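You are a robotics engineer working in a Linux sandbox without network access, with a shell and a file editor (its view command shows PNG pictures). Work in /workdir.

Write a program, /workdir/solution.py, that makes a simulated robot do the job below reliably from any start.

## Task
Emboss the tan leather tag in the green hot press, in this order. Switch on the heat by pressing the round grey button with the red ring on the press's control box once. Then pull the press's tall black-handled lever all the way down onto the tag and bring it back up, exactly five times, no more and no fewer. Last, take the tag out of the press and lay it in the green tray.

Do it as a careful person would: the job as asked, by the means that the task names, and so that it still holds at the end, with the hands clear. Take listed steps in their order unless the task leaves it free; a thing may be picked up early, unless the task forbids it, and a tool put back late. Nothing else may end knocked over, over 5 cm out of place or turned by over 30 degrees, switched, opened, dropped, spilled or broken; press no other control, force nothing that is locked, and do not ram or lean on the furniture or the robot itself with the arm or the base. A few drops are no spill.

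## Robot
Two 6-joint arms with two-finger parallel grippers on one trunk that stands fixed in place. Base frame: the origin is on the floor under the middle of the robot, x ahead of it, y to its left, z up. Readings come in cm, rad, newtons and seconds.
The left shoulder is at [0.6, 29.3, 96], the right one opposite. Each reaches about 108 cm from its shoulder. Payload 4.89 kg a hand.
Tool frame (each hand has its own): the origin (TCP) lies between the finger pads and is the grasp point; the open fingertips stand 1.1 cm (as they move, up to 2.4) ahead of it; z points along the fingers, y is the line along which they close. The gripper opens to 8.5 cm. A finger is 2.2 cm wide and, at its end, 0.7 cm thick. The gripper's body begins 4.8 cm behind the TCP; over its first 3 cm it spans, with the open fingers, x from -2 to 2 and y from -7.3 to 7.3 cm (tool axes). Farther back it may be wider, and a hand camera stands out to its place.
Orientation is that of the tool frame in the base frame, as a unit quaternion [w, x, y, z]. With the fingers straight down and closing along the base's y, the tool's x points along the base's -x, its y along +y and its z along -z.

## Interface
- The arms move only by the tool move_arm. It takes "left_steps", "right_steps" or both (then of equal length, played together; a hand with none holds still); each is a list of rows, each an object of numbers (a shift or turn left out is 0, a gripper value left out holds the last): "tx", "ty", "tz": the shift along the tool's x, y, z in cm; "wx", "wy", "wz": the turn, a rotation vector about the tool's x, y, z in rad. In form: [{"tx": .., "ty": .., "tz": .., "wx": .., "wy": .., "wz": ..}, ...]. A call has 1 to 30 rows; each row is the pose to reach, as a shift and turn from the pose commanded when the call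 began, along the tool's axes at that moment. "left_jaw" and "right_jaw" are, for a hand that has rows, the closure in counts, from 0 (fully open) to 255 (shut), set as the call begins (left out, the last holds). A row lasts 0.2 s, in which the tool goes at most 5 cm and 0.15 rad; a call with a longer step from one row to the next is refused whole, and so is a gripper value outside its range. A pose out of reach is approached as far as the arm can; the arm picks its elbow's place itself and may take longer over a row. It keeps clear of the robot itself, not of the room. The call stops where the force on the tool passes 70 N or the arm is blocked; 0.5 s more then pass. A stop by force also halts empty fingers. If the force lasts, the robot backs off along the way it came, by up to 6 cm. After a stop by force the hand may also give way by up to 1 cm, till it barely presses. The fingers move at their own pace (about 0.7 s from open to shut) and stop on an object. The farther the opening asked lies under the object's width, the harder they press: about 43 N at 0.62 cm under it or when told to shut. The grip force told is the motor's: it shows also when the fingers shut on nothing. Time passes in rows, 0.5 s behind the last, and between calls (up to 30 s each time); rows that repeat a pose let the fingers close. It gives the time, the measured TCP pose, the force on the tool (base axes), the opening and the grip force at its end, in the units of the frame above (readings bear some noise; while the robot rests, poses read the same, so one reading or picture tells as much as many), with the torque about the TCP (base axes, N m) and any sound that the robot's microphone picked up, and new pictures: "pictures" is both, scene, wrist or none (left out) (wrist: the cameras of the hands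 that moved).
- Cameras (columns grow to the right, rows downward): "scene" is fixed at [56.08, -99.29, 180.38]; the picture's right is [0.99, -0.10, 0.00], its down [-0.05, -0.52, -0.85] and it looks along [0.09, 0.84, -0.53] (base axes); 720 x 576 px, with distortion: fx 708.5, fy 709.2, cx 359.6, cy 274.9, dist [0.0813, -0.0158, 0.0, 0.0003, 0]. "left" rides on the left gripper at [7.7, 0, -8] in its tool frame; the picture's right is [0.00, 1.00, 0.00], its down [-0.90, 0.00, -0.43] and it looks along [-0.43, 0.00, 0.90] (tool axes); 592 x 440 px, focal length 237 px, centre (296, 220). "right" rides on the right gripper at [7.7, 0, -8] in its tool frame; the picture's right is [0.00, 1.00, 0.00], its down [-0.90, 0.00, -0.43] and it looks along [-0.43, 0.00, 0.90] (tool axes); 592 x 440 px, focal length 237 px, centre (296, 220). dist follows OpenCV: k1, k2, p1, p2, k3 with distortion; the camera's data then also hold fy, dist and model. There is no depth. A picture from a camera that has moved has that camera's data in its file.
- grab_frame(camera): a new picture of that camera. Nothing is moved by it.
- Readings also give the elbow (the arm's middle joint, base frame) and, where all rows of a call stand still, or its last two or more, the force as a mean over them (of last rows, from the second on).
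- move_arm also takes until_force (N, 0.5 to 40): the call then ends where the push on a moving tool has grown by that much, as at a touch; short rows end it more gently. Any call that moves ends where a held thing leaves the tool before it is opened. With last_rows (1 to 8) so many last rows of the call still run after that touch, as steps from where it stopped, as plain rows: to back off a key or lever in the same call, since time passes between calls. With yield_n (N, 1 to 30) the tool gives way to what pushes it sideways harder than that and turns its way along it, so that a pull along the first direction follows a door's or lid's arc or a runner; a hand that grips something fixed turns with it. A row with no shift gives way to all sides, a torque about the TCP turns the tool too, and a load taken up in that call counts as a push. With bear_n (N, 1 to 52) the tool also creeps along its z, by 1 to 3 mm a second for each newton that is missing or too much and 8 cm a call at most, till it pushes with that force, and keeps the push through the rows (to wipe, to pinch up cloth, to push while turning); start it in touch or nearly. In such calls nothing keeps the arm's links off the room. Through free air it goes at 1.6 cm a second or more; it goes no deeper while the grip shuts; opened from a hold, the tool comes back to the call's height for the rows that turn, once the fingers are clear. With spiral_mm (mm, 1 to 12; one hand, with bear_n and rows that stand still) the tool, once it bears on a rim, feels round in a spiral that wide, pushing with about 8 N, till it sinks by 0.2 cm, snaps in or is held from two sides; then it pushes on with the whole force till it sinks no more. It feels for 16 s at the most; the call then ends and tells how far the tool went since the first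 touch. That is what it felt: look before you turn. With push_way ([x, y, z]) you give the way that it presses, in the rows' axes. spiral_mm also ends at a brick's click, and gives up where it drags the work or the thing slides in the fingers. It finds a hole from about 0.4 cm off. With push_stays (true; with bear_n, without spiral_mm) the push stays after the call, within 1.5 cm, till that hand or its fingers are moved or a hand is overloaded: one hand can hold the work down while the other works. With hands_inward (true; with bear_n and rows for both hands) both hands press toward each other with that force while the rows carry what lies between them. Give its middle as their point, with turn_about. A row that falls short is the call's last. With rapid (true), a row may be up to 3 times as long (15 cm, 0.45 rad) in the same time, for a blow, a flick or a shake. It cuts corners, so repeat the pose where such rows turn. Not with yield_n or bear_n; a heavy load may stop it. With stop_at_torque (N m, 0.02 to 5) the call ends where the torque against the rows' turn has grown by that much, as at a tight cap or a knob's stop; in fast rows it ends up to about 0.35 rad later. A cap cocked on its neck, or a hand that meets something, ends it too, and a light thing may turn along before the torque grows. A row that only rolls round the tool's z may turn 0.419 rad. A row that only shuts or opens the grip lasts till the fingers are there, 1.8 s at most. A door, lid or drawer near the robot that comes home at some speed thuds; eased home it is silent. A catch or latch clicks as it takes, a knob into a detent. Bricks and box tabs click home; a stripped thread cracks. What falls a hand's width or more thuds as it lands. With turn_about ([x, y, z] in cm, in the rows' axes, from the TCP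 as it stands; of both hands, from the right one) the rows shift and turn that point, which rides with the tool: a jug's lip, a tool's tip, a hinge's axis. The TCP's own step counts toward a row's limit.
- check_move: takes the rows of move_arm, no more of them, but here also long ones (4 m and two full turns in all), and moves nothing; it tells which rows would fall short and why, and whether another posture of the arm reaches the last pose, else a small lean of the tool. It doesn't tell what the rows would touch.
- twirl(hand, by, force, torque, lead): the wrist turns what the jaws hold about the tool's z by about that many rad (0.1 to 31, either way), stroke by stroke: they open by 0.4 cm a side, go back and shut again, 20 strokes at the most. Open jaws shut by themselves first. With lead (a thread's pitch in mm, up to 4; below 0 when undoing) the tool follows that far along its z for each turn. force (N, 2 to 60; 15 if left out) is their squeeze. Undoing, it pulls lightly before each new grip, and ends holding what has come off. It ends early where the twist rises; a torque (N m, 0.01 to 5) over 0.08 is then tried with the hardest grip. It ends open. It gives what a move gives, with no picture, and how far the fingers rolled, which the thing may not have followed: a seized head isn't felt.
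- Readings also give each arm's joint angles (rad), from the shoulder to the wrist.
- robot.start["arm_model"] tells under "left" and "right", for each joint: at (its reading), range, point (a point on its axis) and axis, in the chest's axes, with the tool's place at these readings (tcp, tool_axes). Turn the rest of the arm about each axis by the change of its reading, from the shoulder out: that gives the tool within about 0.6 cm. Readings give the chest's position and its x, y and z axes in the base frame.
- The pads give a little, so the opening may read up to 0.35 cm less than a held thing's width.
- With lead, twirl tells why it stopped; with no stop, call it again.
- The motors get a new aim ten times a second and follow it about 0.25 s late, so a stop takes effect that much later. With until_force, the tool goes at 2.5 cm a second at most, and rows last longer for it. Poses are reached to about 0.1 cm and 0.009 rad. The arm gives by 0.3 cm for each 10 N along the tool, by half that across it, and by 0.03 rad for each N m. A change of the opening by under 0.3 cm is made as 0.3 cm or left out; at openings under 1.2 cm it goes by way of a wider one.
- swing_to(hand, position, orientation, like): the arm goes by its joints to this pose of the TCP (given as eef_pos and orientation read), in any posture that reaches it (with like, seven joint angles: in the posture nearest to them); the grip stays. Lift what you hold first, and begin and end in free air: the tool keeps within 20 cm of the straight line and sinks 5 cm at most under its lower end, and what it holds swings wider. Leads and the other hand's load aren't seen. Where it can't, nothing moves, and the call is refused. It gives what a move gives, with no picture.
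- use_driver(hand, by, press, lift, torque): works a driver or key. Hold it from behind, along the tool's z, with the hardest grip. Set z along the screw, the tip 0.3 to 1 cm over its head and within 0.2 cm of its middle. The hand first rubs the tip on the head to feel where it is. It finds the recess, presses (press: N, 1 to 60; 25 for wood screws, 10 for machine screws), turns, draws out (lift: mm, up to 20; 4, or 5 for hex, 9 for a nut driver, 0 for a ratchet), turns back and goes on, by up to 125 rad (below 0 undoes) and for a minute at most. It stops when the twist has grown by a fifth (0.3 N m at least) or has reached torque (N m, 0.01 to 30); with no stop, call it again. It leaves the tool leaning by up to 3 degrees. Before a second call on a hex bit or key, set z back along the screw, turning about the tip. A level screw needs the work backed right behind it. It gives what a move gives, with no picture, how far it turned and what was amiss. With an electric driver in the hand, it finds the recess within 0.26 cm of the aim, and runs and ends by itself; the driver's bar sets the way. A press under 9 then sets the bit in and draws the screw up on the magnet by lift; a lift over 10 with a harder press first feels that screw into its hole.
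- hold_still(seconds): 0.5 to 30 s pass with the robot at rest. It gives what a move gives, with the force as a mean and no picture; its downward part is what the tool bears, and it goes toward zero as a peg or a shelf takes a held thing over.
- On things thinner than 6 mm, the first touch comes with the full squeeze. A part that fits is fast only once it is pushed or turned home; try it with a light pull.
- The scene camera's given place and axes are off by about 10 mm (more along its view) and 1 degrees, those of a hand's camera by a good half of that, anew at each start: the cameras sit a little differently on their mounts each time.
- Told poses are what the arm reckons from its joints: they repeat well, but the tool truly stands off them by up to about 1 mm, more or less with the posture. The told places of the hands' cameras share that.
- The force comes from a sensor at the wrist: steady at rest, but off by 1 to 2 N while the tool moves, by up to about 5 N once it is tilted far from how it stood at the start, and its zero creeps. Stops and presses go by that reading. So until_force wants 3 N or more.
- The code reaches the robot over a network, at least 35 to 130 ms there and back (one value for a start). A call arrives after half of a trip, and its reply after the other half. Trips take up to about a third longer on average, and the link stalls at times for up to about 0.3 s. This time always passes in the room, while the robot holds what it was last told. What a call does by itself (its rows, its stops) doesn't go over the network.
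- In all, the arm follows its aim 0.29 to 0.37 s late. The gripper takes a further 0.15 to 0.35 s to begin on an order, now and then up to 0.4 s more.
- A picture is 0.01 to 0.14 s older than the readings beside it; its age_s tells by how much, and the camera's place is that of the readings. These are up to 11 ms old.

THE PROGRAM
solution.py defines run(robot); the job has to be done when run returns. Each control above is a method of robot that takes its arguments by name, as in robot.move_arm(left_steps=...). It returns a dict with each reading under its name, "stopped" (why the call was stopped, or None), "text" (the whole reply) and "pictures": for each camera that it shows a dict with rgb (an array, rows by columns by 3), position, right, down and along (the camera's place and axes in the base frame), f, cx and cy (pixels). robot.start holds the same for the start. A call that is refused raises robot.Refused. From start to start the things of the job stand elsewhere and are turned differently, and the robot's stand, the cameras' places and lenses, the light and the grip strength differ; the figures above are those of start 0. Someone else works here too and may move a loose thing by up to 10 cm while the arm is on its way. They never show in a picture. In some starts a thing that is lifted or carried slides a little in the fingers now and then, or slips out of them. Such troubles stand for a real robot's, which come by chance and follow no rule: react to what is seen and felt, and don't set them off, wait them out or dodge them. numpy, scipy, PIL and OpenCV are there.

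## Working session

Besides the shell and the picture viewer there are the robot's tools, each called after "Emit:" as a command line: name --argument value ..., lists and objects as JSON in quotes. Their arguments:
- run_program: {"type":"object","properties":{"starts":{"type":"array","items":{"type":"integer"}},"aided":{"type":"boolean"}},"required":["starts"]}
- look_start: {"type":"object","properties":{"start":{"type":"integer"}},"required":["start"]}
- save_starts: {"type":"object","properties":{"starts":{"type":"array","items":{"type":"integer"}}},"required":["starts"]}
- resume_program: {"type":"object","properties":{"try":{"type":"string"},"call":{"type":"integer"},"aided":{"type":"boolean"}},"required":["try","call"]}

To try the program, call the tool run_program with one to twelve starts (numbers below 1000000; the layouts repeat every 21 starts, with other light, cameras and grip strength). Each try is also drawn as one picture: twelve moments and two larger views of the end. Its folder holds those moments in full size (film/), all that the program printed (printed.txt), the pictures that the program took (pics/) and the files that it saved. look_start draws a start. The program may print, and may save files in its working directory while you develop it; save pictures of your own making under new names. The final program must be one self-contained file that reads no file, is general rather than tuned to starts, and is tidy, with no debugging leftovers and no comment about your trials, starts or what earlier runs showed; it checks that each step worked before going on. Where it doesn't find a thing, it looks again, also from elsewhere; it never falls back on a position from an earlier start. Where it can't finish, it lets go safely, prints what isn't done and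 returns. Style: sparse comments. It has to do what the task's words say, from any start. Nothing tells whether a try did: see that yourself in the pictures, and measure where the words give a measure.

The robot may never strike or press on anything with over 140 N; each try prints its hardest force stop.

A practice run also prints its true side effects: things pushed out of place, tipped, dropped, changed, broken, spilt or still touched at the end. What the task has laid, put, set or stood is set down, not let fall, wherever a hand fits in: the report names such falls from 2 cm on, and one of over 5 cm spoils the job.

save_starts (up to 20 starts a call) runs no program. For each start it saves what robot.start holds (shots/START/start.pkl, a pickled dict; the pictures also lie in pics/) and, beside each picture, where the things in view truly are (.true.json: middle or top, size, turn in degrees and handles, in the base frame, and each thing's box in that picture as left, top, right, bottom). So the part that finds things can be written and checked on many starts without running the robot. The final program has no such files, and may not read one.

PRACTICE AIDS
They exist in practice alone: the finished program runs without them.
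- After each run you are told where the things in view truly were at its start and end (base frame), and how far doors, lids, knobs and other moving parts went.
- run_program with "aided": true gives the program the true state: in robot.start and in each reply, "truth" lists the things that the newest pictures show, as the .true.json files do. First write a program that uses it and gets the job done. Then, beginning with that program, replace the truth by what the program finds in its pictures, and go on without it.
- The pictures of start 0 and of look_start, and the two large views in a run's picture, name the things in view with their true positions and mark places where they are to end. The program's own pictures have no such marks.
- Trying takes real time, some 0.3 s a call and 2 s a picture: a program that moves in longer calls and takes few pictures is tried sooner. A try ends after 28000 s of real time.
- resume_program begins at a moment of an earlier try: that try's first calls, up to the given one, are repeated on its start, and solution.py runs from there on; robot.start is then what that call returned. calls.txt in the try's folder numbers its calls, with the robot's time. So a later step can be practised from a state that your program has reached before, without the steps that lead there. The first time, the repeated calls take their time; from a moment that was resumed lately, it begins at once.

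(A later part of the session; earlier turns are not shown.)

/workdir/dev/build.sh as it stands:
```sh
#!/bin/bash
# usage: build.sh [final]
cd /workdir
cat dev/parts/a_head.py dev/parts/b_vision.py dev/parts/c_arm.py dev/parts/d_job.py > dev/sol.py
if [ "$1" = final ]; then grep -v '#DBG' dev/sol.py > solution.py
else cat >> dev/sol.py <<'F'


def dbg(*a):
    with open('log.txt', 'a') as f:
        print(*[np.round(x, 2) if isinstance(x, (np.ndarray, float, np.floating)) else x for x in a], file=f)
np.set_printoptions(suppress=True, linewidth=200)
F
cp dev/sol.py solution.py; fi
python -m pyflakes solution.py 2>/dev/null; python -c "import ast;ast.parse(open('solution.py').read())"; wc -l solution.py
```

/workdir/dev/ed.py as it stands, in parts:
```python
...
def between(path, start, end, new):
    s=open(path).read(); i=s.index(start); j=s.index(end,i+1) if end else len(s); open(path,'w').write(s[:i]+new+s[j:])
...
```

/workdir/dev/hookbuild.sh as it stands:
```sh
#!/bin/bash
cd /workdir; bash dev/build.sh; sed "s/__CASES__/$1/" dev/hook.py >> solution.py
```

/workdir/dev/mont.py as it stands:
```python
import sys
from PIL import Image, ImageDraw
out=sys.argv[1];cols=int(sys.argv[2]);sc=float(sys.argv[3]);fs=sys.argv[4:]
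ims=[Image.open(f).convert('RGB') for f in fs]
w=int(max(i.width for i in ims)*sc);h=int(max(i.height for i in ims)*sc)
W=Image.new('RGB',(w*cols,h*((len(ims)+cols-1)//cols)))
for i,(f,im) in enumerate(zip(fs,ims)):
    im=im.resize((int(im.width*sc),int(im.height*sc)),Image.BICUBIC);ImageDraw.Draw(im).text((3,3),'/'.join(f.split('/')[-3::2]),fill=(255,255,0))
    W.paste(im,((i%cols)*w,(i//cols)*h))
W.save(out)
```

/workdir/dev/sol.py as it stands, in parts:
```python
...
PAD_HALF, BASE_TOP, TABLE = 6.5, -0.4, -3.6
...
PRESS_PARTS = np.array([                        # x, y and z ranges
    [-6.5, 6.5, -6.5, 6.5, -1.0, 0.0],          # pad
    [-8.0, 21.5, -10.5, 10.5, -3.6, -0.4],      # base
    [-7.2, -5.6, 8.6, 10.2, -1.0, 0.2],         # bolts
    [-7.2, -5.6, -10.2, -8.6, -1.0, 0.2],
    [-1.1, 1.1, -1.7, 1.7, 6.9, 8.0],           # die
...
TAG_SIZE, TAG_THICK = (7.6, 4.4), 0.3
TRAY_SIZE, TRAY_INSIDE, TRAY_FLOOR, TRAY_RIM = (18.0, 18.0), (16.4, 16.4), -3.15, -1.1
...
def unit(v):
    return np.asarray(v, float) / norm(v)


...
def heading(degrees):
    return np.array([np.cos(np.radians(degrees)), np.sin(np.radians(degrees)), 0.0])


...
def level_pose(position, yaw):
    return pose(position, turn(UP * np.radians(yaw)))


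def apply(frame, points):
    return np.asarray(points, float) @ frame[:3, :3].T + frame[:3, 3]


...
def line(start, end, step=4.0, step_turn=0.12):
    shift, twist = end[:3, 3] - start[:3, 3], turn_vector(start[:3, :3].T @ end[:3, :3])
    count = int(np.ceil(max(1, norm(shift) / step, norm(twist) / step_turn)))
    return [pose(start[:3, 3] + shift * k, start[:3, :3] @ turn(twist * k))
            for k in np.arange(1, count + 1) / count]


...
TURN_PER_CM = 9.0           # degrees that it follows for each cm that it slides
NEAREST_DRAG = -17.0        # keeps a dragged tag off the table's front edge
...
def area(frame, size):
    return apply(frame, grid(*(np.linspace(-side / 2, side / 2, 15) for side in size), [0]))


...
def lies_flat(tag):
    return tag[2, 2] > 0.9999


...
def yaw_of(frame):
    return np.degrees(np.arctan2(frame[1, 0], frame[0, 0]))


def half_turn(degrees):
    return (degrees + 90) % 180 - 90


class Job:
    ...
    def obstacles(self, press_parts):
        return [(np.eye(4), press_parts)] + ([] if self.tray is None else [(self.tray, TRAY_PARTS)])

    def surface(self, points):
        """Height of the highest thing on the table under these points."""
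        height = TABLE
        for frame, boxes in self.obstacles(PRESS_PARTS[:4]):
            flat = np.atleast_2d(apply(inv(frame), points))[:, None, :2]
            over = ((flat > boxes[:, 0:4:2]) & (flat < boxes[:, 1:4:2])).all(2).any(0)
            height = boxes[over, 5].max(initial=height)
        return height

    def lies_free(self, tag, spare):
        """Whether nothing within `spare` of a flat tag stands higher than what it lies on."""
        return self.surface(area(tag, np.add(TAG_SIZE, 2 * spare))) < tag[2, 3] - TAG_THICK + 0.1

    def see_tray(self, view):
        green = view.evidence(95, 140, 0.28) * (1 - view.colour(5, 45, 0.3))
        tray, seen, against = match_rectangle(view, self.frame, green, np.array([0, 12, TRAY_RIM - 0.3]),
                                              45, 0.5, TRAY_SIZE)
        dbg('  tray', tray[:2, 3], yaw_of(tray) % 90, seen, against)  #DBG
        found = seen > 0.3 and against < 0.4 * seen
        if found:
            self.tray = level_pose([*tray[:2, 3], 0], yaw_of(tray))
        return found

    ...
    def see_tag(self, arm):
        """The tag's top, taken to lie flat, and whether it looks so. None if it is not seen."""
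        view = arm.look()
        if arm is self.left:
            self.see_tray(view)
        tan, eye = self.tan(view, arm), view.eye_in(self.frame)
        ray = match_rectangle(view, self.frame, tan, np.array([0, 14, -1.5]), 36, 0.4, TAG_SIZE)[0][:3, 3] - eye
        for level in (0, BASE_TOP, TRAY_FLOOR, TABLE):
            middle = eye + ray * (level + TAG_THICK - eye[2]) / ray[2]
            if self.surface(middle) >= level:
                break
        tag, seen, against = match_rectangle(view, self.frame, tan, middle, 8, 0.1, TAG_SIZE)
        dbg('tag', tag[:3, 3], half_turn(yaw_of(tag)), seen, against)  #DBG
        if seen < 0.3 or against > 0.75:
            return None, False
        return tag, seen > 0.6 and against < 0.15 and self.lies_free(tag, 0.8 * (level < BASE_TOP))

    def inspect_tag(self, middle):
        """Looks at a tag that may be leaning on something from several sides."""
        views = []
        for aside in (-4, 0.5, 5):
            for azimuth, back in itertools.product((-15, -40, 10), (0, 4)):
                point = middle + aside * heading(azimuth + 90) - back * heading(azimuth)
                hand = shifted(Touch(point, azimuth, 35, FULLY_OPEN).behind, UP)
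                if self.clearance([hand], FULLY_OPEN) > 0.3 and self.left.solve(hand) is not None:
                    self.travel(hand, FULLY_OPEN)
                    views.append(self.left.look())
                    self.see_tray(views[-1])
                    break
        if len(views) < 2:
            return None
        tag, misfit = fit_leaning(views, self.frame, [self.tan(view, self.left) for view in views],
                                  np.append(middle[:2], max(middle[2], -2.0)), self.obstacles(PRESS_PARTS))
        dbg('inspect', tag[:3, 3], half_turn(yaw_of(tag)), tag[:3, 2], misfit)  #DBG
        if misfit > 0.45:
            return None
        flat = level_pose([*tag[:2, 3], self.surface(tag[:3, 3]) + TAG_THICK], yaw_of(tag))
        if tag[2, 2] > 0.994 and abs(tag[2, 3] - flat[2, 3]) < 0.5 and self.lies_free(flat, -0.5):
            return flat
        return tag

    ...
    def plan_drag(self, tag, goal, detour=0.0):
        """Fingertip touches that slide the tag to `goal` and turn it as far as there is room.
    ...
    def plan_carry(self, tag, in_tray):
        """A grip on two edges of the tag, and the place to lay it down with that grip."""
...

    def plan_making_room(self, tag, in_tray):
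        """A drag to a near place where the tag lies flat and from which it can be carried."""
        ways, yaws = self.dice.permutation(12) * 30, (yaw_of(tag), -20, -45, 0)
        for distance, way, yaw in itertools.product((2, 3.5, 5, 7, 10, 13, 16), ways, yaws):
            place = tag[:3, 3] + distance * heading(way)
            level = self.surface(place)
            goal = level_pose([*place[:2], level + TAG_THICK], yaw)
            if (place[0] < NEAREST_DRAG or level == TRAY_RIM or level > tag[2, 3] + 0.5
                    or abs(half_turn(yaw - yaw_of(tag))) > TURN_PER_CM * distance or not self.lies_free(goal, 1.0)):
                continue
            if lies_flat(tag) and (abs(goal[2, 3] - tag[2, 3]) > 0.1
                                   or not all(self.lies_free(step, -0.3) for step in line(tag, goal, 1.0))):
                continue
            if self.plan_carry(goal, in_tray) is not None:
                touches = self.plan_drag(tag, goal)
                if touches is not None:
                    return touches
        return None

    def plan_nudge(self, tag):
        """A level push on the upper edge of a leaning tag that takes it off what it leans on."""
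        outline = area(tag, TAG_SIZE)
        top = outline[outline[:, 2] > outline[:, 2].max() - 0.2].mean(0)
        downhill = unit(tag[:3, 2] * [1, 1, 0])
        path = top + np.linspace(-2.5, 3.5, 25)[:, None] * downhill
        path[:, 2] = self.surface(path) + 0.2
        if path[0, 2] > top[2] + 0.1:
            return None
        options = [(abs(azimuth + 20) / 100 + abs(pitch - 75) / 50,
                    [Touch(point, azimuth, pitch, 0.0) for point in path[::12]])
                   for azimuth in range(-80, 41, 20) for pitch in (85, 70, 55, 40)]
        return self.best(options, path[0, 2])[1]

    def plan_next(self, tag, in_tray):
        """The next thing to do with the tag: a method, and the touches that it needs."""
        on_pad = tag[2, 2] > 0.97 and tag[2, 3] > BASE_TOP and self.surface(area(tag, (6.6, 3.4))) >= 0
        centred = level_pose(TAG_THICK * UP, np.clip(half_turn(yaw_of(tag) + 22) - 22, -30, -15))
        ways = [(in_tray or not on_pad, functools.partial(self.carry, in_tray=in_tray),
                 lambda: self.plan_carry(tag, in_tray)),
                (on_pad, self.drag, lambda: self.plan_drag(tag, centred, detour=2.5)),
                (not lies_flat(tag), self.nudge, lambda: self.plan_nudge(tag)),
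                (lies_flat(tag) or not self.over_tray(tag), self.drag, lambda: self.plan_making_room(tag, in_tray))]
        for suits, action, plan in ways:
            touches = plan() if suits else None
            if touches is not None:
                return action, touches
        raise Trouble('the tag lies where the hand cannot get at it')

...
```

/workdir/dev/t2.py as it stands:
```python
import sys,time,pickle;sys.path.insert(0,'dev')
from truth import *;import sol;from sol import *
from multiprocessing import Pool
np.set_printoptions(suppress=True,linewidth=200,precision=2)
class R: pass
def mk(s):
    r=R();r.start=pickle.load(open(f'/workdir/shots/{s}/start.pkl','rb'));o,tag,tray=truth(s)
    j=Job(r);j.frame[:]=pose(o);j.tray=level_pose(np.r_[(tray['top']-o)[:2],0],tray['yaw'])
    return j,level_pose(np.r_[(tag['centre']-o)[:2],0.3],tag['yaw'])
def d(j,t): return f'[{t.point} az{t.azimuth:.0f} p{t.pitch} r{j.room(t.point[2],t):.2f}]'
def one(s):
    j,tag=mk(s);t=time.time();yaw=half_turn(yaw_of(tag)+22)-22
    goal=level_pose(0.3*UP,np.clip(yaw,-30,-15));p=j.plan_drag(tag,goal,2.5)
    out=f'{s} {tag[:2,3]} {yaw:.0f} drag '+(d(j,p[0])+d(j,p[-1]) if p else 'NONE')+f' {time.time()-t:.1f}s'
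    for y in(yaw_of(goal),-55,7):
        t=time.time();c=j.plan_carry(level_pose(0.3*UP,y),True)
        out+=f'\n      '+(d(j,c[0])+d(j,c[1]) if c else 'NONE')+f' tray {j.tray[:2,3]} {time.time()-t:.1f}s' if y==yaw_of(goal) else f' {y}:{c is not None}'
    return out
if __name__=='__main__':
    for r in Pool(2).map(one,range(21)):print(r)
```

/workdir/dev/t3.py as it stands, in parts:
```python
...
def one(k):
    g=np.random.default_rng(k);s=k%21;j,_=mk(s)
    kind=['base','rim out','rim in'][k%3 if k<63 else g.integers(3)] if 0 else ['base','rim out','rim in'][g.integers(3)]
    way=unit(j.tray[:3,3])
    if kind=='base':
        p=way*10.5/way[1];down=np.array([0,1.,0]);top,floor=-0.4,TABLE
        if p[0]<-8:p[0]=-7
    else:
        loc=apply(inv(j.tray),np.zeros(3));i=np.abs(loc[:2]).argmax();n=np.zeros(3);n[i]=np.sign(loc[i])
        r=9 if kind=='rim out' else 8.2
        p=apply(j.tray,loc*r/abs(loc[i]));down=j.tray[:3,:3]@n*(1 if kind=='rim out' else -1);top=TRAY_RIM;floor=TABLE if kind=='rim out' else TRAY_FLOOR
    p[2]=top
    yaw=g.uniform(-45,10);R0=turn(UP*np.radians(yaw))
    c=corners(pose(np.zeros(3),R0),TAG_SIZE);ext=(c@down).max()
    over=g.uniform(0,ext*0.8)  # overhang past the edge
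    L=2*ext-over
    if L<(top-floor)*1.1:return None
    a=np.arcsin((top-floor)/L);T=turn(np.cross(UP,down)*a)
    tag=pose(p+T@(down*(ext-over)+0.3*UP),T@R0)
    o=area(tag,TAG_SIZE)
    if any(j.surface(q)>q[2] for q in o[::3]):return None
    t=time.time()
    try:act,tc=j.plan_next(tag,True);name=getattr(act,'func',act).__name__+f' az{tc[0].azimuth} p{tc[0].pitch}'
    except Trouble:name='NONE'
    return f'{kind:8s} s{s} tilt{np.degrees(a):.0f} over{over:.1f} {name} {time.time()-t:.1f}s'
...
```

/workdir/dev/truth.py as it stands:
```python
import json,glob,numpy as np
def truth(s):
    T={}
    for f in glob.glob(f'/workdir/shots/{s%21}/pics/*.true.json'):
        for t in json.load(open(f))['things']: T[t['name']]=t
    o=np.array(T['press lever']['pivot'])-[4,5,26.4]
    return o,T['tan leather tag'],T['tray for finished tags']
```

Emit:
run_program --starts '[62,59,53,68,69,70,71,76,77,83]' --aided true

```text
start 62: the program ran to its end; ended at 149 s after 95 calls; force stops 0; side effects: done tray was pushed out of place; picture: runs/014_start62/film.png
truly, at the start (base frame, cm): heat switch of the press middle [83.0, -26.5, 79.0], slid to -0.0 (shut 0.0, open 0.2); press lever middle [88.8, -7.0, 116.6], turned to -0.0 degrees (shut 0.0, open 90.0); tan leather tag middle [84.6, -9.2, 78.3], turned 2.0 degrees; tray for finished tags top [81.3, 13.1, 74.8], turned -105.0 degrees
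truly, at the end (base frame, cm): heat switch of the press middle [83.0, -26.5, 79.0], slid to -0.0 (shut 0.0, open 0.2); press lever middle [88.8, -7.0, 116.6], turned to -0.0 degrees (shut 0.0, open 90.0); tan leather tag middle [81.3, 23.0, 75.1], turned -20.0 degrees; tray for finished tags top [81.1, 22.6, 74.8], turned -97.0 degrees; tray for finished tags middle [81.1, 22.6, 75.7], turned -97.0 degrees; heated die middle [82.0, -12.0, 91.3], slid to -0.0 (shut 0.0, open 6.9); temperature dial of the press middle [81.9, -36.5, 79.3], turned to 0.0 degrees (shut 0.0, open 270.0); tray of blank tags middle [73.0, -64.7, 75.7], turned 0.0 degrees
truly, parts that move: heat switch of the press slides from 0 (shut) to 2 (open) mm: -0 at the start, -0 to -0 on the way, -0 at the end; press lever turns from 0 (shut) to 90 (open) degrees: -0 at the start, -0 to -0 on the way, -0 at the end; heated die slides from 0 (shut) to 69 (open) mm: -0 at the start, -0 to -0 on the way, -0 at the end; temperature dial of the press turns from 0 (shut) to 270 (open) degrees: 0 at the start, 0 to 0 on the way, 0 at the end
case base 0.9
Trying again: the tag slipped from the fingers.
Done

start 59: the program ran to its end; ended at 154 s after 94 calls; force stops 0; side effects: none; picture: runs/014_start59/film.png
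truly, at the start (base frame, cm): heat switch of the press middle [83.0, -16.5, 79.0], slid to -0.0 (shut 0.0, open 0.2); press lever middle [88.8, 3.0, 116.6], turned to -0.0 degrees (shut 0.0, open 90.0); tan leather tag middle [84.7, -3.4, 78.3], turned -129.0 degrees; tray for finished tags top [68.9, 23.7, 74.8], turned -28.0 degrees
truly, at the end (base frame, cm): heat switch of the press middle [83.0, -16.5, 79.0], slid to -0.0 (shut 0.0, open 0.2); press lever middle [88.8, 3.0, 116.6], turned to -0.0 degrees (shut 0.0, open 90.0); tan leather tag middle [68.9, 23.6, 75.1], turned 160.0 degrees; tray for finished tags top [68.9, 23.7, 74.8], turned -28.0 degrees; tray for finished tags middle [68.9, 23.7, 75.7], turned -28.0 degrees; heated die middle [82.0, -2.0, 91.3], slid to -0.0 (shut 0.0, open 6.9); temperature dial of the press middle [81.9, -26.5, 79.3], turned to 0.0 degrees (shut 0.0, open 270.0); tray of blank tags middle [73.0, -55.0, 75.7], turned 0.0 degrees
truly, parts that move: heat switch of the press slides from 0 (shut) to 2 (open) mm: -0 at the start, -0 to -0 on the way, -0 at the end; press lever turns from 0 (shut) to 90 (open) degrees: -0 at the start, -0 to -0 on the way, -0 at the end; heated die slides from 0 (shut) to 69 (open) mm: -0 at the start, -0 to -0 on the way, -0 at the end; temperature dial of the press turns from 0 (shut) to 270 (open) degrees: 0 at the start, 0 to 0 on the way, 0 at the end
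case base 1.07
Trying again: the tag slipped from the fingers.
Done

start 53: the program ran to its end; ended at 109 s after 63 calls; force stops 0; side effects: none; picture: runs/014_start53/film.png
truly, at the start (base frame, cm): heat switch of the press middle [83.0, -21.5, 79.0], slid to -0.0 (shut 0.0, open 0.2); press lever middle [88.8, -2.0, 116.6], turned to -0.0 degrees (shut 0.0, open 90.0); tan leather tag middle [79.6, -7.4, 78.3], turned 71.0 degrees; tray for finished tags top [75.4, 34.6, 74.8], turned -89.0 degrees
truly, at the end (base frame, cm): heat switch of the press middle [83.0, -21.5, 79.0], slid to -0.0 (shut 0.0, open 0.2); press lever middle [88.8, -2.0, 116.6], turned to -0.0 degrees (shut 0.0, open 90.0); tan leather tag middle [76.4, 28.4, 75.1], turned 177.0 degrees; tray for finished tags top [75.4, 34.6, 74.8], turned -89.0 degrees; tray of blank tags middle [73.0, -41.7, 75.7], turned 0.0 degrees; tray for finished tags middle [75.4, 34.6, 75.7], turned -89.0 degrees; heated die middle [82.0, -7.0, 91.3], slid to -0.0 (shut 0.0, open 6.9); temperature dial of the press middle [81.9, -31.5, 79.3], turned to 0.0 degrees (shut 0.0, open 270.0)
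truly, parts that move: heat switch of the press slides from 0 (shut) to 2 (open) mm: -0 at the start, -0 to -0 on the way, -0 at the end; press lever turns from 0 (shut) to 90 (open) degrees: -0 at the start, -0 to -0 on the way, -0 at the end; heated die slides from 0 (shut) to 69 (open) mm: -0 at the start, -0 to -0 on the way, -0 at the end; temperature dial of the press turns from 0 (shut) to 270 (open) degrees: 0 at the start, 0 to 0 on the way, 0 at the end
case rim -0.02
Trying again: the tag slipped from the fingers.
Done

start 68: the program ran to its end; ended at 109 s after 68 calls; force stops 0; side effects: none; picture: runs/014_start68/film.png
truly, at the start (base frame, cm): press lever middle [88.8, -2.0, 116.6], turned to -0.0 degrees (shut 0.0, open 90.0); tan leather tag middle [82.9, -8.1, 78.3], turned 23.0 degrees; tray for finished tags top [67.2, 14.2, 74.8], turned 85.0 degrees
truly, at the end (base frame, cm): heat switch of the press middle [83.0, -21.5, 79.0], slid to -0.0 (shut 0.0, open 0.2); press lever middle [88.8, -2.0, 116.6], turned to -0.0 degrees (shut 0.0, open 90.0); tan leather tag middle [67.2, 14.2, 75.1], turned -22.0 degrees; tray for finished tags top [67.2, 14.2, 74.8], turned 85.0 degrees; tray for finished tags middle [67.2, 14.2, 75.7], turned 85.0 degrees; heated die middle [82.0, -7.0, 91.3], slid to -0.0 (shut 0.0, open 6.9); temperature dial of the press middle [81.9, -31.5, 79.3], turned to 0.0 degrees (shut 0.0, open 270.0); tray of blank tags middle [78.0, -52.0, 75.7], turned 0.0 degrees
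truly, parts that move: press lever turns from 0 (shut) to 90 (open) degrees: -0 at the start, -0 to -0 on the way, -0 at the end; heated die slides from 0 (shut) to 69 (open) mm: -0 at the start, -0 to -0 on the way, -0 at the end; temperature dial of the press turns from 0 (shut) to 270 (open) degrees: 0 at the start, 0 to 0 on the way, 0 at the end; heat switch of the press slides from 0 (shut) to 2 (open) mm: -0 at the start, -0 to -0 on the way, -0 at the end
case rim 0.45
Trying again: the tag slipped from the fingers.
Done

start 69: the program ran to its end; ended at 82 s after 54 calls; force stops 0; side effects: none; picture: runs/014_start69/film.png
truly, at the start (base frame, cm): heat switch of the press middle [83.0, -21.5, 79.0], slid to -0.0 (shut 0.0, open 0.2); press lever middle [88.8, -2.0, 116.6], turned to -0.0 degrees (shut 0.0, open 90.0); tan leather tag middle [82.5, -3.7, 78.3], turned -176.0 degrees; tray for finished tags top [88.6, 15.5, 74.8], turned -179.0 degrees
truly, at the end (base frame, cm): heat switch of the press middle [83.0, -21.5, 79.0], slid to -0.0 (shut 0.0, open 0.2); press lever middle [88.8, -2.0, 116.6], turned to -0.0 degrees (shut 0.0, open 90.0); tan leather tag middle [85.7, 9.1, 75.1], turned -179.0 degrees; tray for finished tags top [88.6, 15.5, 74.8], turned -179.0 degrees; heated die middle [82.0, -7.0, 91.3], slid to -0.0 (shut 0.0, open 6.9); temperature dial of the press middle [81.9, -31.5, 79.3], turned to 0.0 degrees (shut 0.0, open 270.0); tray for finished tags middle [88.6, 15.5, 75.7], turned -179.0 degrees; tray of blank tags middle [73.0, -59.8, 75.7], turned 0.0 degrees
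truly, parts that move: heat switch of the press slides from 0 (shut) to 2 (open) mm: -0 at the start, -0 to -0 on the way, -0 at the end; press lever turns from 0 (shut) to 90 (open) degrees: -0 at the start, -0 to -0 on the way, -0 at the end; heated die slides from 0 (shut) to 69 (open) mm: -0 at the start, -0 to -0 on the way, -0 at the end; temperature dial of the press turns from 0 (shut) to 270 (open) degrees: 0 at the start, 0 to 0 on the way, 0 at the end
case rim -0.19
Trying again: the tag slipped from the fingers.
Done

start 70: the program ran to its end; ended at 113 s after 68 calls; force stops 0; side effects: none; picture: runs/014_start70/film.png
truly, at the start (base frame, cm): heat switch of the press middle [83.0, -21.5, 79.0], slid to -0.0 (shut 0.0, open 0.2); press lever middle [88.8, -2.0, 116.6], turned to -0.0 degrees (shut 0.0, open 90.0); tan leather tag middle [82.9, -3.5, 78.3], turned 103.0 degrees; tray for finished tags top [94.3, 34.3, 74.8], turned 99.0 degrees
truly, at the end (base frame, cm): heat switch of the press middle [83.0, -21.5, 79.0], slid to -0.0 (shut 0.0, open 0.2); press lever middle [88.8, -2.0, 116.6], turned to -0.0 degrees (shut 0.0, open 90.0); tan leather tag middle [90.7, 28.6, 75.1], turned 177.0 degrees; tray for finished tags top [94.3, 34.3, 74.8], turned 98.0 degrees; heated die middle [82.0, -7.0, 91.3], slid to -0.0 (shut 0.0, open 6.9); temperature dial of the press middle [81.9, -31.5, 79.3], turned to 0.0 degrees (shut 0.0, open 270.0); tray of blank tags middle [76.5, -52.0, 75.7], turned 0.0 degrees
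truly, parts that move: heat switch of the press slides from 0 (shut) to 2 (open) mm: -0 at the start, -0 to -0 on the way, -0 at the end; press lever turns from 0 (shut) to 90 (open) degrees: -0 at the start, -0 to -0 on the way, -0 at the end; heated die slides from 0 (shut) to 69 (open) mm: -0 at the start, -0 to -0 on the way, -0 at the end; temperature dial of the press turns from 0 (shut) to 270 (open) degrees: 0 at the start, 0 to 0 on the way, 0 at the end; glue scale tare button slides from 0 (shut) to 2 (open) mm: -0 at the start, -0 to -0 on the way, -0 at the end
case rim 0.46
Trying again: the tag slipped from the fingers.
Done

start 71: the program ran to its end; ended at 108 s after 68 calls; force stops 0; side effects: none; picture: runs/014_start71/film.png
truly, at the start (base frame, cm): press lever middle [88.8, -7.0, 116.6], turned to -0.0 degrees (shut 0.0, open 90.0); tan leather tag middle [83.2, -15.1, 78.3], turned 130.0 degrees; tray for finished tags top [77.5, 18.5, 74.8], turned -41.0 degrees
truly, at the end (base frame, cm): heat switch of the press middle [83.0, -26.5, 79.0], slid to -0.0 (shut 0.0, open 0.2); press lever middle [88.8, -7.0, 116.6], turned to -0.0 degrees (shut 0.0, open 90.0); tan leather tag middle [77.6, 18.8, 75.1], turned 159.0 degrees; tray for finished tags top [77.6, 18.7, 74.8], turned -40.0 degrees; tray for finished tags middle [77.6, 18.7, 75.7], turned -40.0 degrees; tray of blank tags middle [73.0, -49.6, 75.7], turned 0.0 degrees; heated die middle [82.0, -12.0, 91.3], slid to -0.0 (shut 0.0, open 6.9); temperature dial of the press middle [81.9, -36.5, 79.3], turned to 0.0 degrees (shut 0.0, open 270.0)
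truly, parts that move: press lever turns from 0 (shut) to 90 (open) degrees: -0 at the start, -0 to -0 on the way, -0 at the end; heated die slides from 0 (shut) to 69 (open) mm: -0 at the start, -0 to -0 on the way, -0 at the end; heat switch of the press slides from 0 (shut) to 2 (open) mm: -0 at the start, -0 to -0 on the way, -0 at the end; temperature dial of the press turns from 0 (shut) to 270 (open) degrees: 0 at the start, 0 to 0 on the way, 0 at the end
case rim 0.75
Trying again: the tag slipped from the fingers.
Done

start 76: the program ran to its end; ended at 100 s after 62 calls; force stops 0; side effects: none; picture: runs/014_start76/film.png
truly, at the start (base frame, cm): heat switch of the press middle [83.0, -21.5, 79.0], slid to -0.0 (shut 0.0, open 0.2); press lever middle [88.8, -2.0, 116.6], turned to -0.0 degrees (shut 0.0, open 90.0); tan leather tag middle [78.8, -3.6, 78.3], turned -102.0 degrees; tray for finished tags top [76.2, 15.8, 74.8], turned 171.0 degrees
truly, at the end (base frame, cm): heat switch of the press middle [83.0, -21.5, 79.0], slid to -0.0 (shut 0.0, open 0.2); press lever middle [88.8, -2.0, 116.6], turned to -0.0 degrees (shut 0.0, open 90.0); tan leather tag middle [79.5, 10.1, 75.1], turned -8.0 degrees; tray for finished tags top [76.2, 15.8, 74.8], turned 171.0 degrees; tray for finished tags middle [76.2, 15.8, 75.7], turned 171.0 degrees; temperature dial of the press middle [81.9, -31.5, 79.3], turned to 0.0 degrees (shut 0.0, open 270.0); heated die middle [82.0, -7.0, 91.3], slid to -0.0 (shut 0.0, open 6.9); tray of blank tags middle [82.6, -52.0, 75.7], turned 0.0 degrees
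truly, parts that move: heat switch of the press slides from 0 (shut) to 2 (open) mm: -0 at the start, -0 to -0 on the way, -0 at the end; press lever turns from 0 (shut) to 90 (open) degrees: -0 at the start, -0 to -0 on the way, -0 at the end; heated die slides from 0 (shut) to 69 (open) mm: -0 at the start, -0 to -0 on the way, -0 at the end; temperature dial of the press turns from 0 (shut) to 270 (open) degrees: 0 at the start, 0 to 0 on the way, 0 at the end
case rim 1.05
Trying again: the tag slipped from the fingers.
Done

start 77: the program ran to its end; ended at 173 s after 150 calls; force stops 0; side effects: none; picture: runs/014_start77/film.png
truly, at the start (base frame, cm): press lever middle [88.8, -7.0, 116.6], turned to -0.0 degrees (shut 0.0, open 90.0); tan leather tag middle [79.9, -14.3, 78.3], turned -47.0 degrees; tray for finished tags top [76.6, 14.0, 74.8], turned 8.0 degrees
truly, at the end (base frame, cm): heat switch of the press middle [83.0, -26.5, 79.0], slid to -0.0 (shut 0.0, open 0.2); press lever middle [88.8, -7.0, 116.6], turned to -0.0 degrees (shut 0.0, open 90.0); tan leather tag middle [78.1, 2.2, 74.7], turned 8.0 degrees; tray for finished tags top [76.6, 14.0, 74.8], turned 8.0 degrees; tray for finished tags middle [76.6, 14.0, 75.7], turned 8.0 degrees; heated die middle [82.0, -12.0, 91.3], slid to -0.0 (shut 0.0, open 6.9); temperature dial of the press middle [81.9, -36.5, 79.3], turned to 0.0 degrees (shut 0.0, open 270.0); tray of blank tags middle [77.4, -57.0, 75.7], turned 0.0 degrees
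truly, parts that move: press lever turns from 0 (shut) to 90 (open) degrees: -0 at the start, -0 to -0 on the way, -0 at the end; heated die slides from 0 (shut) to 69 (open) mm: -0 at the start, -0 to -0 on the way, -0 at the end; temperature dial of the press turns from 0 (shut) to 270 (open) degrees: 0 at the start, 0 to 0 on the way, 0 at the end; heat switch of the press slides from 0 (shut) to 2 (open) mm: -0 at the start, -0 to -0 on the way, -0 at the end
case rim -1.07
Trying again: the tag slipped from the fingers.
Trying again: the tag lies where the hand cannot get at it.
Trying again: the tag lies where the hand cannot get at it.
Trying again: the tag lies where the hand cannot get at it.
Trying again: the tag lies where the hand cannot get at it.
Trying again: the tag lies where the hand cannot get at it.
Trying again: the tag lies where the hand cannot get at it.
Trying again: the tag lies where the hand cannot get at it.
Trying again: the tag lies where the hand cannot get at it.
Trying again: the tag lies where the hand cannot get at it.
Trying again: the tag lies where the hand cannot get at it.
Trying again: the tag lies where the hand cannot get at it.
Trying again: the tag lies where the hand cannot get at it.
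Trying again: the tag lies where the hand cannot get at it.
FAILED the tag did not end up where it should

start 83: the program ran to its end; ended at 165 s after 89 calls; force stops 0; side effects: none; picture: runs/014_start83/film.png
truly, at the start (base frame, cm): press lever middle [88.8, -7.0, 116.6], turned to -0.0 degrees (shut 0.0, open 90.0); tan leather tag middle [84.6, -9.2, 78.3], turned 2.0 degrees; tray for finished tags top [81.3, 13.1, 74.8], turned -105.0 degrees
truly, at the end (base frame, cm): heat switch of the press middle [83.0, -26.5, 79.0], slid to -0.0 (shut 0.0, open 0.2); press lever middle [88.8, -7.0, 116.6], turned to -0.0 degrees (shut 0.0, open 90.0); tan leather tag middle [81.0, 13.4, 75.1], turned -21.0 degrees; tray for finished tags top [81.3, 13.2, 74.8], turned -105.0 degrees; tray for finished tags middle [81.3, 13.2, 75.7], turned -105.0 degrees; heated die middle [82.0, -12.0, 91.3], slid to -0.0 (shut 0.0, open 6.9); temperature dial of the press middle [81.9, -36.5, 79.3], turned to 0.0 degrees (shut 0.0, open 270.0); tray of blank tags middle [73.0, -64.7, 75.7], turned 0.0 degrees
truly, parts that move: press lever turns from 0 (shut) to 90 (open) degrees: -0 at the start, -0 to -0 on the way, -0 at the end; heated die slides from 0 (shut) to 69 (open) mm: -0 at the start, -0 to -0 on the way, -0 at the end; temperature dial of the press turns from 0 (shut) to 270 (open) degrees: 0 at the start, 0 to 0 on the way, 0 at the end; heat switch of the press slides from 0 (shut) to 2 (open) mm: -0 at the start, -0 to -0 on the way, -0 at the end
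case rim 0.42
Trying again: the tag slipped from the fingers.
Done
```

```bash
cd /workdir && for s in 62 77 83 53; do echo "== $s"; sed -n '/^DROP/,$p' runs/014_start$s/log.txt | grep -v '^  tray' | grep -v 'plan time 0' | cut -c1-120 | head -16; done; head -12 runs/014_start53/log.txt | grep -v '^  tray'; python dev/mont.py /tmp/m.png 3 0.75 $(ls runs/014_start77/pics/*.png | sed -n 20,22p) $(ls runs/014_start62/pics/*.png | sed -n 24,26p)
```

```text
== 62
DROP base 0.9 [ 0.34 11.43  1.12]
tag [-13.19 -34.37  -3.3 ] -10.0 0.0 0.0
tag [ 2.23 12.75 -3.3 ] -20.72 0.75 0.16
inspect [ 1.13 13.2  -2.07] -9.88 [-0.08 -0.55  0.83] 0.11
plan nudge [ 1.28 17.52 -0.9 ] -20 40 -> [ 0.41 11.59 -0.9 ] -20
confirm 1.0 0.0
touch False [-0.02  0.09  0.07] [ 1.28 17.52 -0.9 ] -20 40
tag [ 1.42 12.83 -3.3 ] -11.29 0.76 0.16
inspect [ 0.84 12.9  -2.06] -2.3 [-0.02 -0.55  0.84] 0.13
plan time 1.25
plan drag [ 0.84 12.9  -2.06] -20.0 45 -> [ 0.84 22.9  -2.85] -20.0
confirm 0.94 0.04
touch True [-0.09 -0.01  0.54] [ 0.84 12.9  -2.06] -20.0 45
dragged 1.4 [-1.7 -2.   8.4] [ 0.06 -0.02 -1.05]
tag [ 0.8  20.28 -3.3 ] -3.98 0.97 0.02
plan carry [-0.   20.33 -3.6 ] 0 60 -> [-1.45 35.28 -3.15] -20
== 77
DROP rim -1.07 [-3.48 16.54  1.11]
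tag [-3.8  13.95 -3.3 ] 8.63 0.97 0.02
inspect [-3.71 14.17 -3.36] 7.61 [ 0.04 -0.05  1.  ] 0.06
tag [-3.82 14.12 -3.3 ] 7.9 0.99 0.0
inspect [-3.66 14.18 -3.44] 7.61 [ 0.03 -0.04  1.  ] 0.06
tag [-3.83 14.1  -3.3 ] 7.92 0.99 0.0
inspect [-3.67 14.18 -3.44] 7.71 [ 0.03 -0.04  1.  ] 0.06
tag [-3.84 14.12 -3.3 ] 7.89 0.99 0.0
inspect [-3.66 14.18 -3.44] 7.58 [ 0.03 -0.04  1.  ] 0.06
tag [-3.82 14.13 -3.3 ] 7.94 0.99 0.0
inspect [-3.66 14.16 -3.46] 7.6 [ 0.03 -0.05  1.  ] 0.06
tag [-3.83 14.11 -3.3 ] 7.85 0.99 0.0
inspect [-3.67 14.16 -3.42] 7.64 [ 0.03 -0.05  1.  ] 0.06
tag [-3.83 14.09 -3.3 ] 7.86 0.99 0.0
inspect [-3.66 14.18 -3.42] 7.61 [ 0.03 -0.05  1.  ] 0.06
tag [-3.83 14.12 -3.3 ] 7.89 0.99 0.0
== 83
DROP rim 0.42 [-1.35 15.15  1.17]
tag [-1.67 12.17 -3.3 ] -2.15 0.96 0.01
inspect [-1.85 13.19 -2.78] -0.19 [0.03 0.34 0.94] 0.08
plan time 13.46
plan drag [-3.66 13.86 -2.97] -30.0 45 -> [-14.92   7.36  -3.3 ] -30.0
confirm 1.0 0.0
touch True [ 0.05 -0.04 -0.29] [-3.66 13.86 -2.97] -30.0 45
dragged 0.0 [6.  2.9 6.8] [0.13 0.06 0.  ]
tag [-6.73 13.7  -3.3 ] 17.19 1.0 0.0
inspect [-6.53 13.64 -3.47] 16.25 [ 0.06 -0.03  1.  ] 0.06
plan drag [-6.53 13.64 -3.3 ] -10.0 45 -> [-13.53  13.64  -3.3 ] -10.0
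tag [-6.71 13.67 -3.3 ] 16.85 0.92 0.04
confirm 0.93 0.04
touch True [ 0.1  -0.02  0.03] [-6.53 13.64 -3.3 ] -10.0 45
dragged 0.5 [4.9 0.1 6.3] [ 0.1  -0.02 -0.03]
tag [-13.79  13.72  -3.3 ] 16.81 0.95 0.04
== 53
DROP rim -0.02 [-5.5 33.4  1. ]
tag [-5.5  35.43 -2.85] -2.9 1.0 0.0
inspect [-5.4  35.29 -2.95] -3.19 [ 0.02 -0.03  1.  ] 0.03
press [82.01 -7.   78.06  0.1 ] 95.83 [ 0.27 -0.17  0.11 -0.05 -0.16  0.58]
tag [-2.33 -0.43  0.3 ] 71.26 1.0 0.0
plan time 1.21
plan drag [-2.7   0.64  0.3 ] -60.0 27 -> [-1.1   0.31  0.3 ] 11.58
tag [-2.44 -0.52  0.3 ] 71.56 1.0 0.0
touch True [0.   0.01 0.04] [-2.7   0.64  0.3 ] -60.0 27
dragged -4.0 [ 2.09 -3.1   2.6 ] [-0.03  0.03  0.01]
tag [-0.18 -0.23  0.3 ] -64.29 1.0 0.0
plan time 0.5
```

View /tmp/m.png

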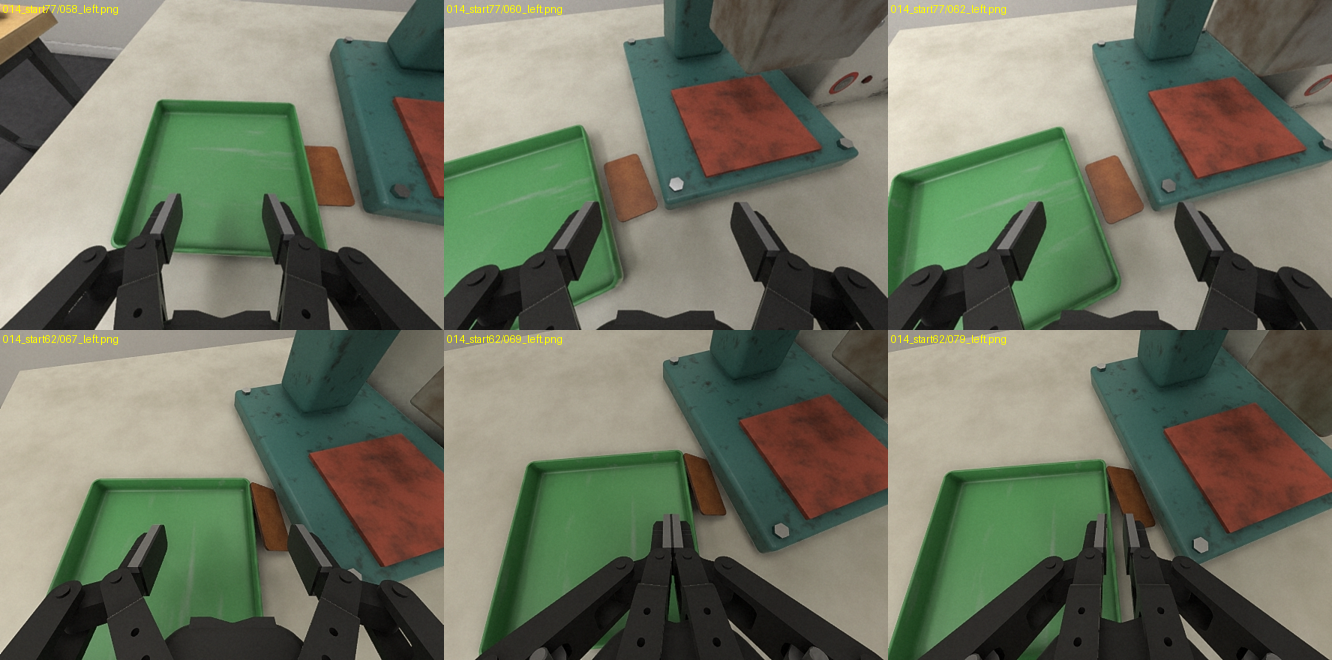

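```bash
cd /workdir && python - <<'E'
import sys;sys.path.insert(0,'dev');from ed import *
between(D,'    def surface(self','    def see_tray','''    def surface(self, points):
        """Heights of what stands on the table at these points."""
        heights = TABLE
        for frame, boxes in self.obstacles(PRESS_PARTS[:4]):
            flat = apply(inv(frame), points)[..., None, :2]
            over = ((flat > boxes[:, 0:4:2]) & (flat < boxes[:, 1:4:2])).all(-1)
            heights = np.maximum(heights, np.where(over, boxes[:, 5], TABLE).max(-1))
        return heights

    def overlap(self, tag, spare):
        """Share of a flat tag, grown by `spare`, where things stand higher than what it lies on."""
        return (self.surface(area(tag, np.add(TAG_SIZE, 2 * spare))) > tag[2, 3] - TAG_THICK + 0.1).mean()

''')
sub(D,"self.lies_free(tag, 0.8 * (level < BASE_TOP))","not self.overlap(tag, 0.8 * (level < BASE_TOP))")
sub(D,"and self.lies_free(flat, -0.5):","and not self.overlap(flat, -0.5):")
sub(D,"path[:, 2] = self.surface(path) + 0.2","path[:, 2] = self.surface(path).max() + 0.2")
sub(D,"self.surface(area(tag, (6.6, 3.4))) >= 0","self.surface(area(tag, (6.6, 3.4))).max() >= 0")
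between(D,'    def plan_making_room(self','    def plan_nudge','''    def plan_making_room(self, tag, in_tray):
        """A drag to a near place where the tag lies flat and from which it can be carried."""
        ways, yaws = self.dice.permutation(36) * 10, (yaw_of(tag), -20)
        for distance, way, yaw in itertools.product((2, 3.5, 5, 7, 10, 13, 16), ways, yaws):
            place = tag[:3, 3] + distance * heading(way)
            start = level_pose([*tag[:2, 3], self.surface(place) + TAG_THICK], yaw_of(tag))
            goal = level_pose([*place[:2], start[2, 3]], yaw)
            rise = goal[2, 3] - tag[2, 3]
            if (place[0] < NEAREST_DRAG or self.surface(place) in (TRAY_RIM, TRAY_FLOOR)
                    or (abs(rise) > 0.1 if lies_flat(tag) else rise > 0.8)
                    or abs(half_turn(yaw - yaw_of(tag))) > TURN_PER_CM * distance or self.overlap(goal, 1.0)
                    or max(self.overlap(step, -0.3) for step in line(start, goal, 1.0)) > self.overlap(start, -0.2)):
                continue
            touches = self.plan_carry(goal, in_tray) and self.plan_drag(tag, goal)
            if touches:
                return touches
        return None

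''')
E
bash dev/hookbuild.sh "[('rim',-1.5,1.2),('rim',-0.5,1.2),('base',0.3,2.5)]"; sed -i 's/if any(j.surface(q)>q\[2\] for q in o\[::3\])/if (j.surface(o[::3])>o[::3,2]).any()/' dev/t3.py; python dev/t3.py | grep -v nudge
cat > dev/t4.py <<'E'
import sys;sys.path.insert(0,'dev')
from t2 import *
def one(k):
    g=np.random.default_rng(k);s=k%21;j,_=mk(s)
    for _ in range(3000):
        p=unit(j.tray[:3,3])*g.uniform(10,norm(j.tray[:3,3]))+g.normal(0,2,3);tag=level_pose([p[0],p[1],-3.3],g.uniform(-50,20))
        if j.surface(p)==TABLE and not j.overlap(tag,0):break
    else:return None
    t=time.time()
    try:act,tc=j.plan_next(tag,True);name=getattr(act,'func',act).__name__+f' az{tc[0].azimuth} p{tc[0].pitch} {norm(tc[0].point-tc[-1].point):.0f}cm'
    except Trouble:name='NONE'
    return f's{s} {name} {tag[:2,3]} {yaw_of(tag):.0f} {time.time()-t:.1f}s'
if __name__=='__main__':
    rs=[r for r in Pool(2).map(one,range(105)) if r]
    import collections
    print(collections.Counter(r.split()[1] for r in rs))
    for r in sorted(rs):
        if 'NONE' in r or float(r.split()[-1][:-1])>8:print(r)
    j,_=mk(14);print(j.plan_next(level_pose([-3.7,14.17,-3.3],7.6),True)[1][-1].point)
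E
python dev/t4.py
```

```text
1093 solution.py
base     s0 tilt36 over0.2 drag az-60.0 p45 1.0s
base     s0 tilt39 over0.1 drag az-60.0 p45 0.9s
base     s14 tilt38 over2.0 drag az-20.0 p45 0.8s
base     s14 tilt50 over2.5 drag az-20.0 p27 1.6s
base     s15 tilt46 over2.2 drag az-20.0 p45 3.4s
base     s18 tilt23 over0.2 drag az-10.0 p45 11.1s
base     s18 tilt25 over0.7 drag az-40.0 p45 11.9s
base     s18 tilt40 over2.9 drag az-20.0 p27 6.2s
base     s6 tilt51 over2.2 drag az-60.0 p45 5.1s
rim in   s13 tilt32 over1.9 NONE 0.1s
rim in   s18 tilt19 over0.8 NONE 0.4s
rim in   s18 tilt21 over0.3 NONE 0.4s
rim out  s18 tilt35 over2.1 drag az-20.0 p33 7.1s
rim out  s4 tilt37 over1.8 drag az-70.0 p60 0.8s
11.9
Counter({'drag': 56, 'carry': 38, 'NONE': 1})
s14 NONE [-2.43 13.39] -3 8.5s
[-13.55  12.43  -3.3 ]
```

```bash
cd /workdir && grep -h '^lamp' runs/00[789]_*/log.txt | paste - - ; grep -h '^  lever' runs/009_start12/log.txt | head -14; for d in runs/01*_start*; do awk '/^press/{print $(NF-6), $0}' $d/log.txt; done | cut -c1-90 | sort -n | head -3
```

```text
lamp 19.76 104.84	lamp 161.78 107.9
lamp 32.09 154.78	lamp 213.02 142.59
lamp 32.44 150.8	lamp 202.38 135.14
lamp 22.34 115.22	lamp 182.46 116.49
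lamp 21.8 114.66	lamp 175.44 122.48
lamp 27.01 129.83	lamp 177.1 120.55
lamp 28.5 137.43	lamp 221.32 145.71
lamp 25.57 123.95	lamp 194.57 126.98
lamp 28.65 131.21	lamp 195.79 130.07
lamp 34.79 151.31	lamp 224.44 149.7
lamp 36.38 148.93	lamp 215.04 142.06
lamp 23.6 119.02	lamp 198.7 130.54
  lever 84.0 0.88 None
  lever 86.0 1.04 None
  lever 86.5 1.43 None
  lever 87.0 1.62 None
  lever 87.5 1.88 None
  lever 88.0 1.27 thud
  lever 88.5 2.45 None
  lever 89.0 7.18 None
  lever 89.5 10.7 None
  lever 90.0 13.75 None
  lever 90.5 17.83 None
  lever 84.0 1.13 None
  lever 86.0 1.77 None
  lever 86.5 1.38 None
[ press [ 81.86 -12.01  78.11   0.  ] 98.08 [ 0.53  0.37  0.71 -0.34 -0.51 -1.22]
[ press [ 81.94 -12.06  78.06  -0.08] 93.25 [ 0.31  0.59  0.23 -0.3   0.21  0.56]
[ press [ 81.97 -12.01  77.97  -0.14] 91.0 [ 0.49 -0.07 -0.52  0.2  -0.04  0.97]
```

```bash
cd /workdir && cat > dev/t5.py <<'E'
import sys,re,glob;sys.path.insert(0,'dev')
from truth import *
rows=[]
for d in sorted(glob.glob('runs/009*')+glob.glob('runs/01*_start*')):
    s=int(d.split('start')[-1]);o,tag,tray=truth(s);t=(np.array(tray['top'])-o)[:2]
    for n,l in enumerate(open(d+'/log.txt')):
        if l.startswith('  tray'):
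            x,y,yaw,seen,ag=map(float,re.findall(r'-?\d+\.?\d*',l))
            if seen>0.3 and ag<0.4*seen: rows.append((np.hypot(x-t[0],y-t[1]),(yaw-tray['yaw']+45)%90-45,seen,ag,d,n))
e=np.array([r[:4] for r in rows]);print(len(e),np.percentile(e[:,0],[50,90,99]))
import collections
seen=collections.Counter()
for r in sorted(rows,reverse=True):
    if r[0]>0.8 and seen[r[4]]<2: seen[r[4]]+=1;print(np.round(r[:4],2),r[4:])
E
python dev/t5.py | head -50
```

```text
672 [0.26925824 1.70260264 5.77655451]
[9.9  6.17 0.71 0.04] ('runs/014_start62', 44)
[9.57 7.89 0.64 0.04] ('runs/014_start62', 48)
[ 6.02 -5.01  0.75  0.04] ('runs/011_start44', 143)
[ 5.93 -6.26  0.68  0.04] ('runs/011_start44', 140)
[ 3.34 -2.46  0.37  0.02] ('runs/009_start18', 1)
[ 3.29 -1.61  0.38  0.02] ('runs/009_start18', 87)
[2.93 5.14 0.63 0.1 ] ('runs/013_start60', 15)
[2.8  3.53 0.31 0.03] ('runs/010_start49', 14)
[2.66 5.55 0.76 0.16] ('runs/013_start60', 23)
[ 2.31 -6.    0.32  0.09] ('runs/013_start59', 74)
[ 2.29 -6.03  0.31  0.07] ('runs/013_start59', 84)
[2.13 2.   0.39 0.02] ('runs/013_start62', 105)
[2.11 0.36 0.63 0.04] ('runs/013_start62', 114)
[1.98 1.72 0.38 0.03] ('runs/011_start54', 26)
[ 1.97 -0.19  0.73  0.05] ('runs/011_start54', 29)
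[1.86 1.03 0.42 0.03] ('runs/012_start54', 5)
[ 1.78 -0.75  0.32  0.01] ('runs/013_start57', 9)
[1.73 0.02 0.77 0.08] ('runs/012_start54', 9)
[1.69 2.11 0.58 0.03] ('runs/014_start83', 14)
[1.67 1.04 0.38 0.03] ('runs/009_start12', 3)
[ 1.5  -0.76  0.31  0.01] ('runs/013_start57', 12)
[ 1.47 -0.29  0.4   0.01] ('runs/011_start55', 22)
[ 1.47 -0.27  0.77  0.09] ('runs/009_start12', 6)
[1.44 0.25 0.39 0.01] ('runs/014_start76', 17)
[1.44 1.41 0.5  0.02] ('runs/009_start16', 58)
[1.44 1.34 0.5  0.02] ('runs/009_start16', 27)
[1.38 1.42 0.42 0.03] ('runs/010_start46', 28)
[1.32 1.18 0.51 0.02] ('runs/011_start55', 15)
[1.32 0.25 0.31 0.01] ('runs/009_start20', 93)
[1.22 2.08 0.31 0.02] ('runs/010_start49', 32)
[1.22 2.31 0.42 0.01] ('runs/013_start61', 27)
[1.22 5.   0.31 0.1 ] ('runs/009_start5', 71)
[1.22 5.   0.31 0.1 ] ('runs/009_start5', 56)
[ 1.19 -1.9   0.35  0.02] ('runs/014_start83', 10)
[1.13 2.9  0.6  0.04] ('runs/014_start76', 9)
[1.12 1.48 0.47 0.07] ('runs/010_start45', 22)
[1.07 3.51 0.39 0.04] ('runs/013_start66', 25)
[1.05 1.23 0.59 0.01] ('runs/013_start61', 52)
[ 1.02 -0.51  0.88  0.08] ('runs/014_start70', 37)
[ 1.01 -0.47  0.98  0.05] ('runs/014_start70', 25)
[ 1.   -1.    0.83  0.07] ('runs/010_start48', 11)
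[0.94 1.75 0.32 0.01] ('runs/013_start44', 29)
[ 0.93 -0.34  0.73  0.08] ('runs/013_start66', 9)
[0.84 1.08 0.51 0.08] ('runs/010_start45', 15)
```

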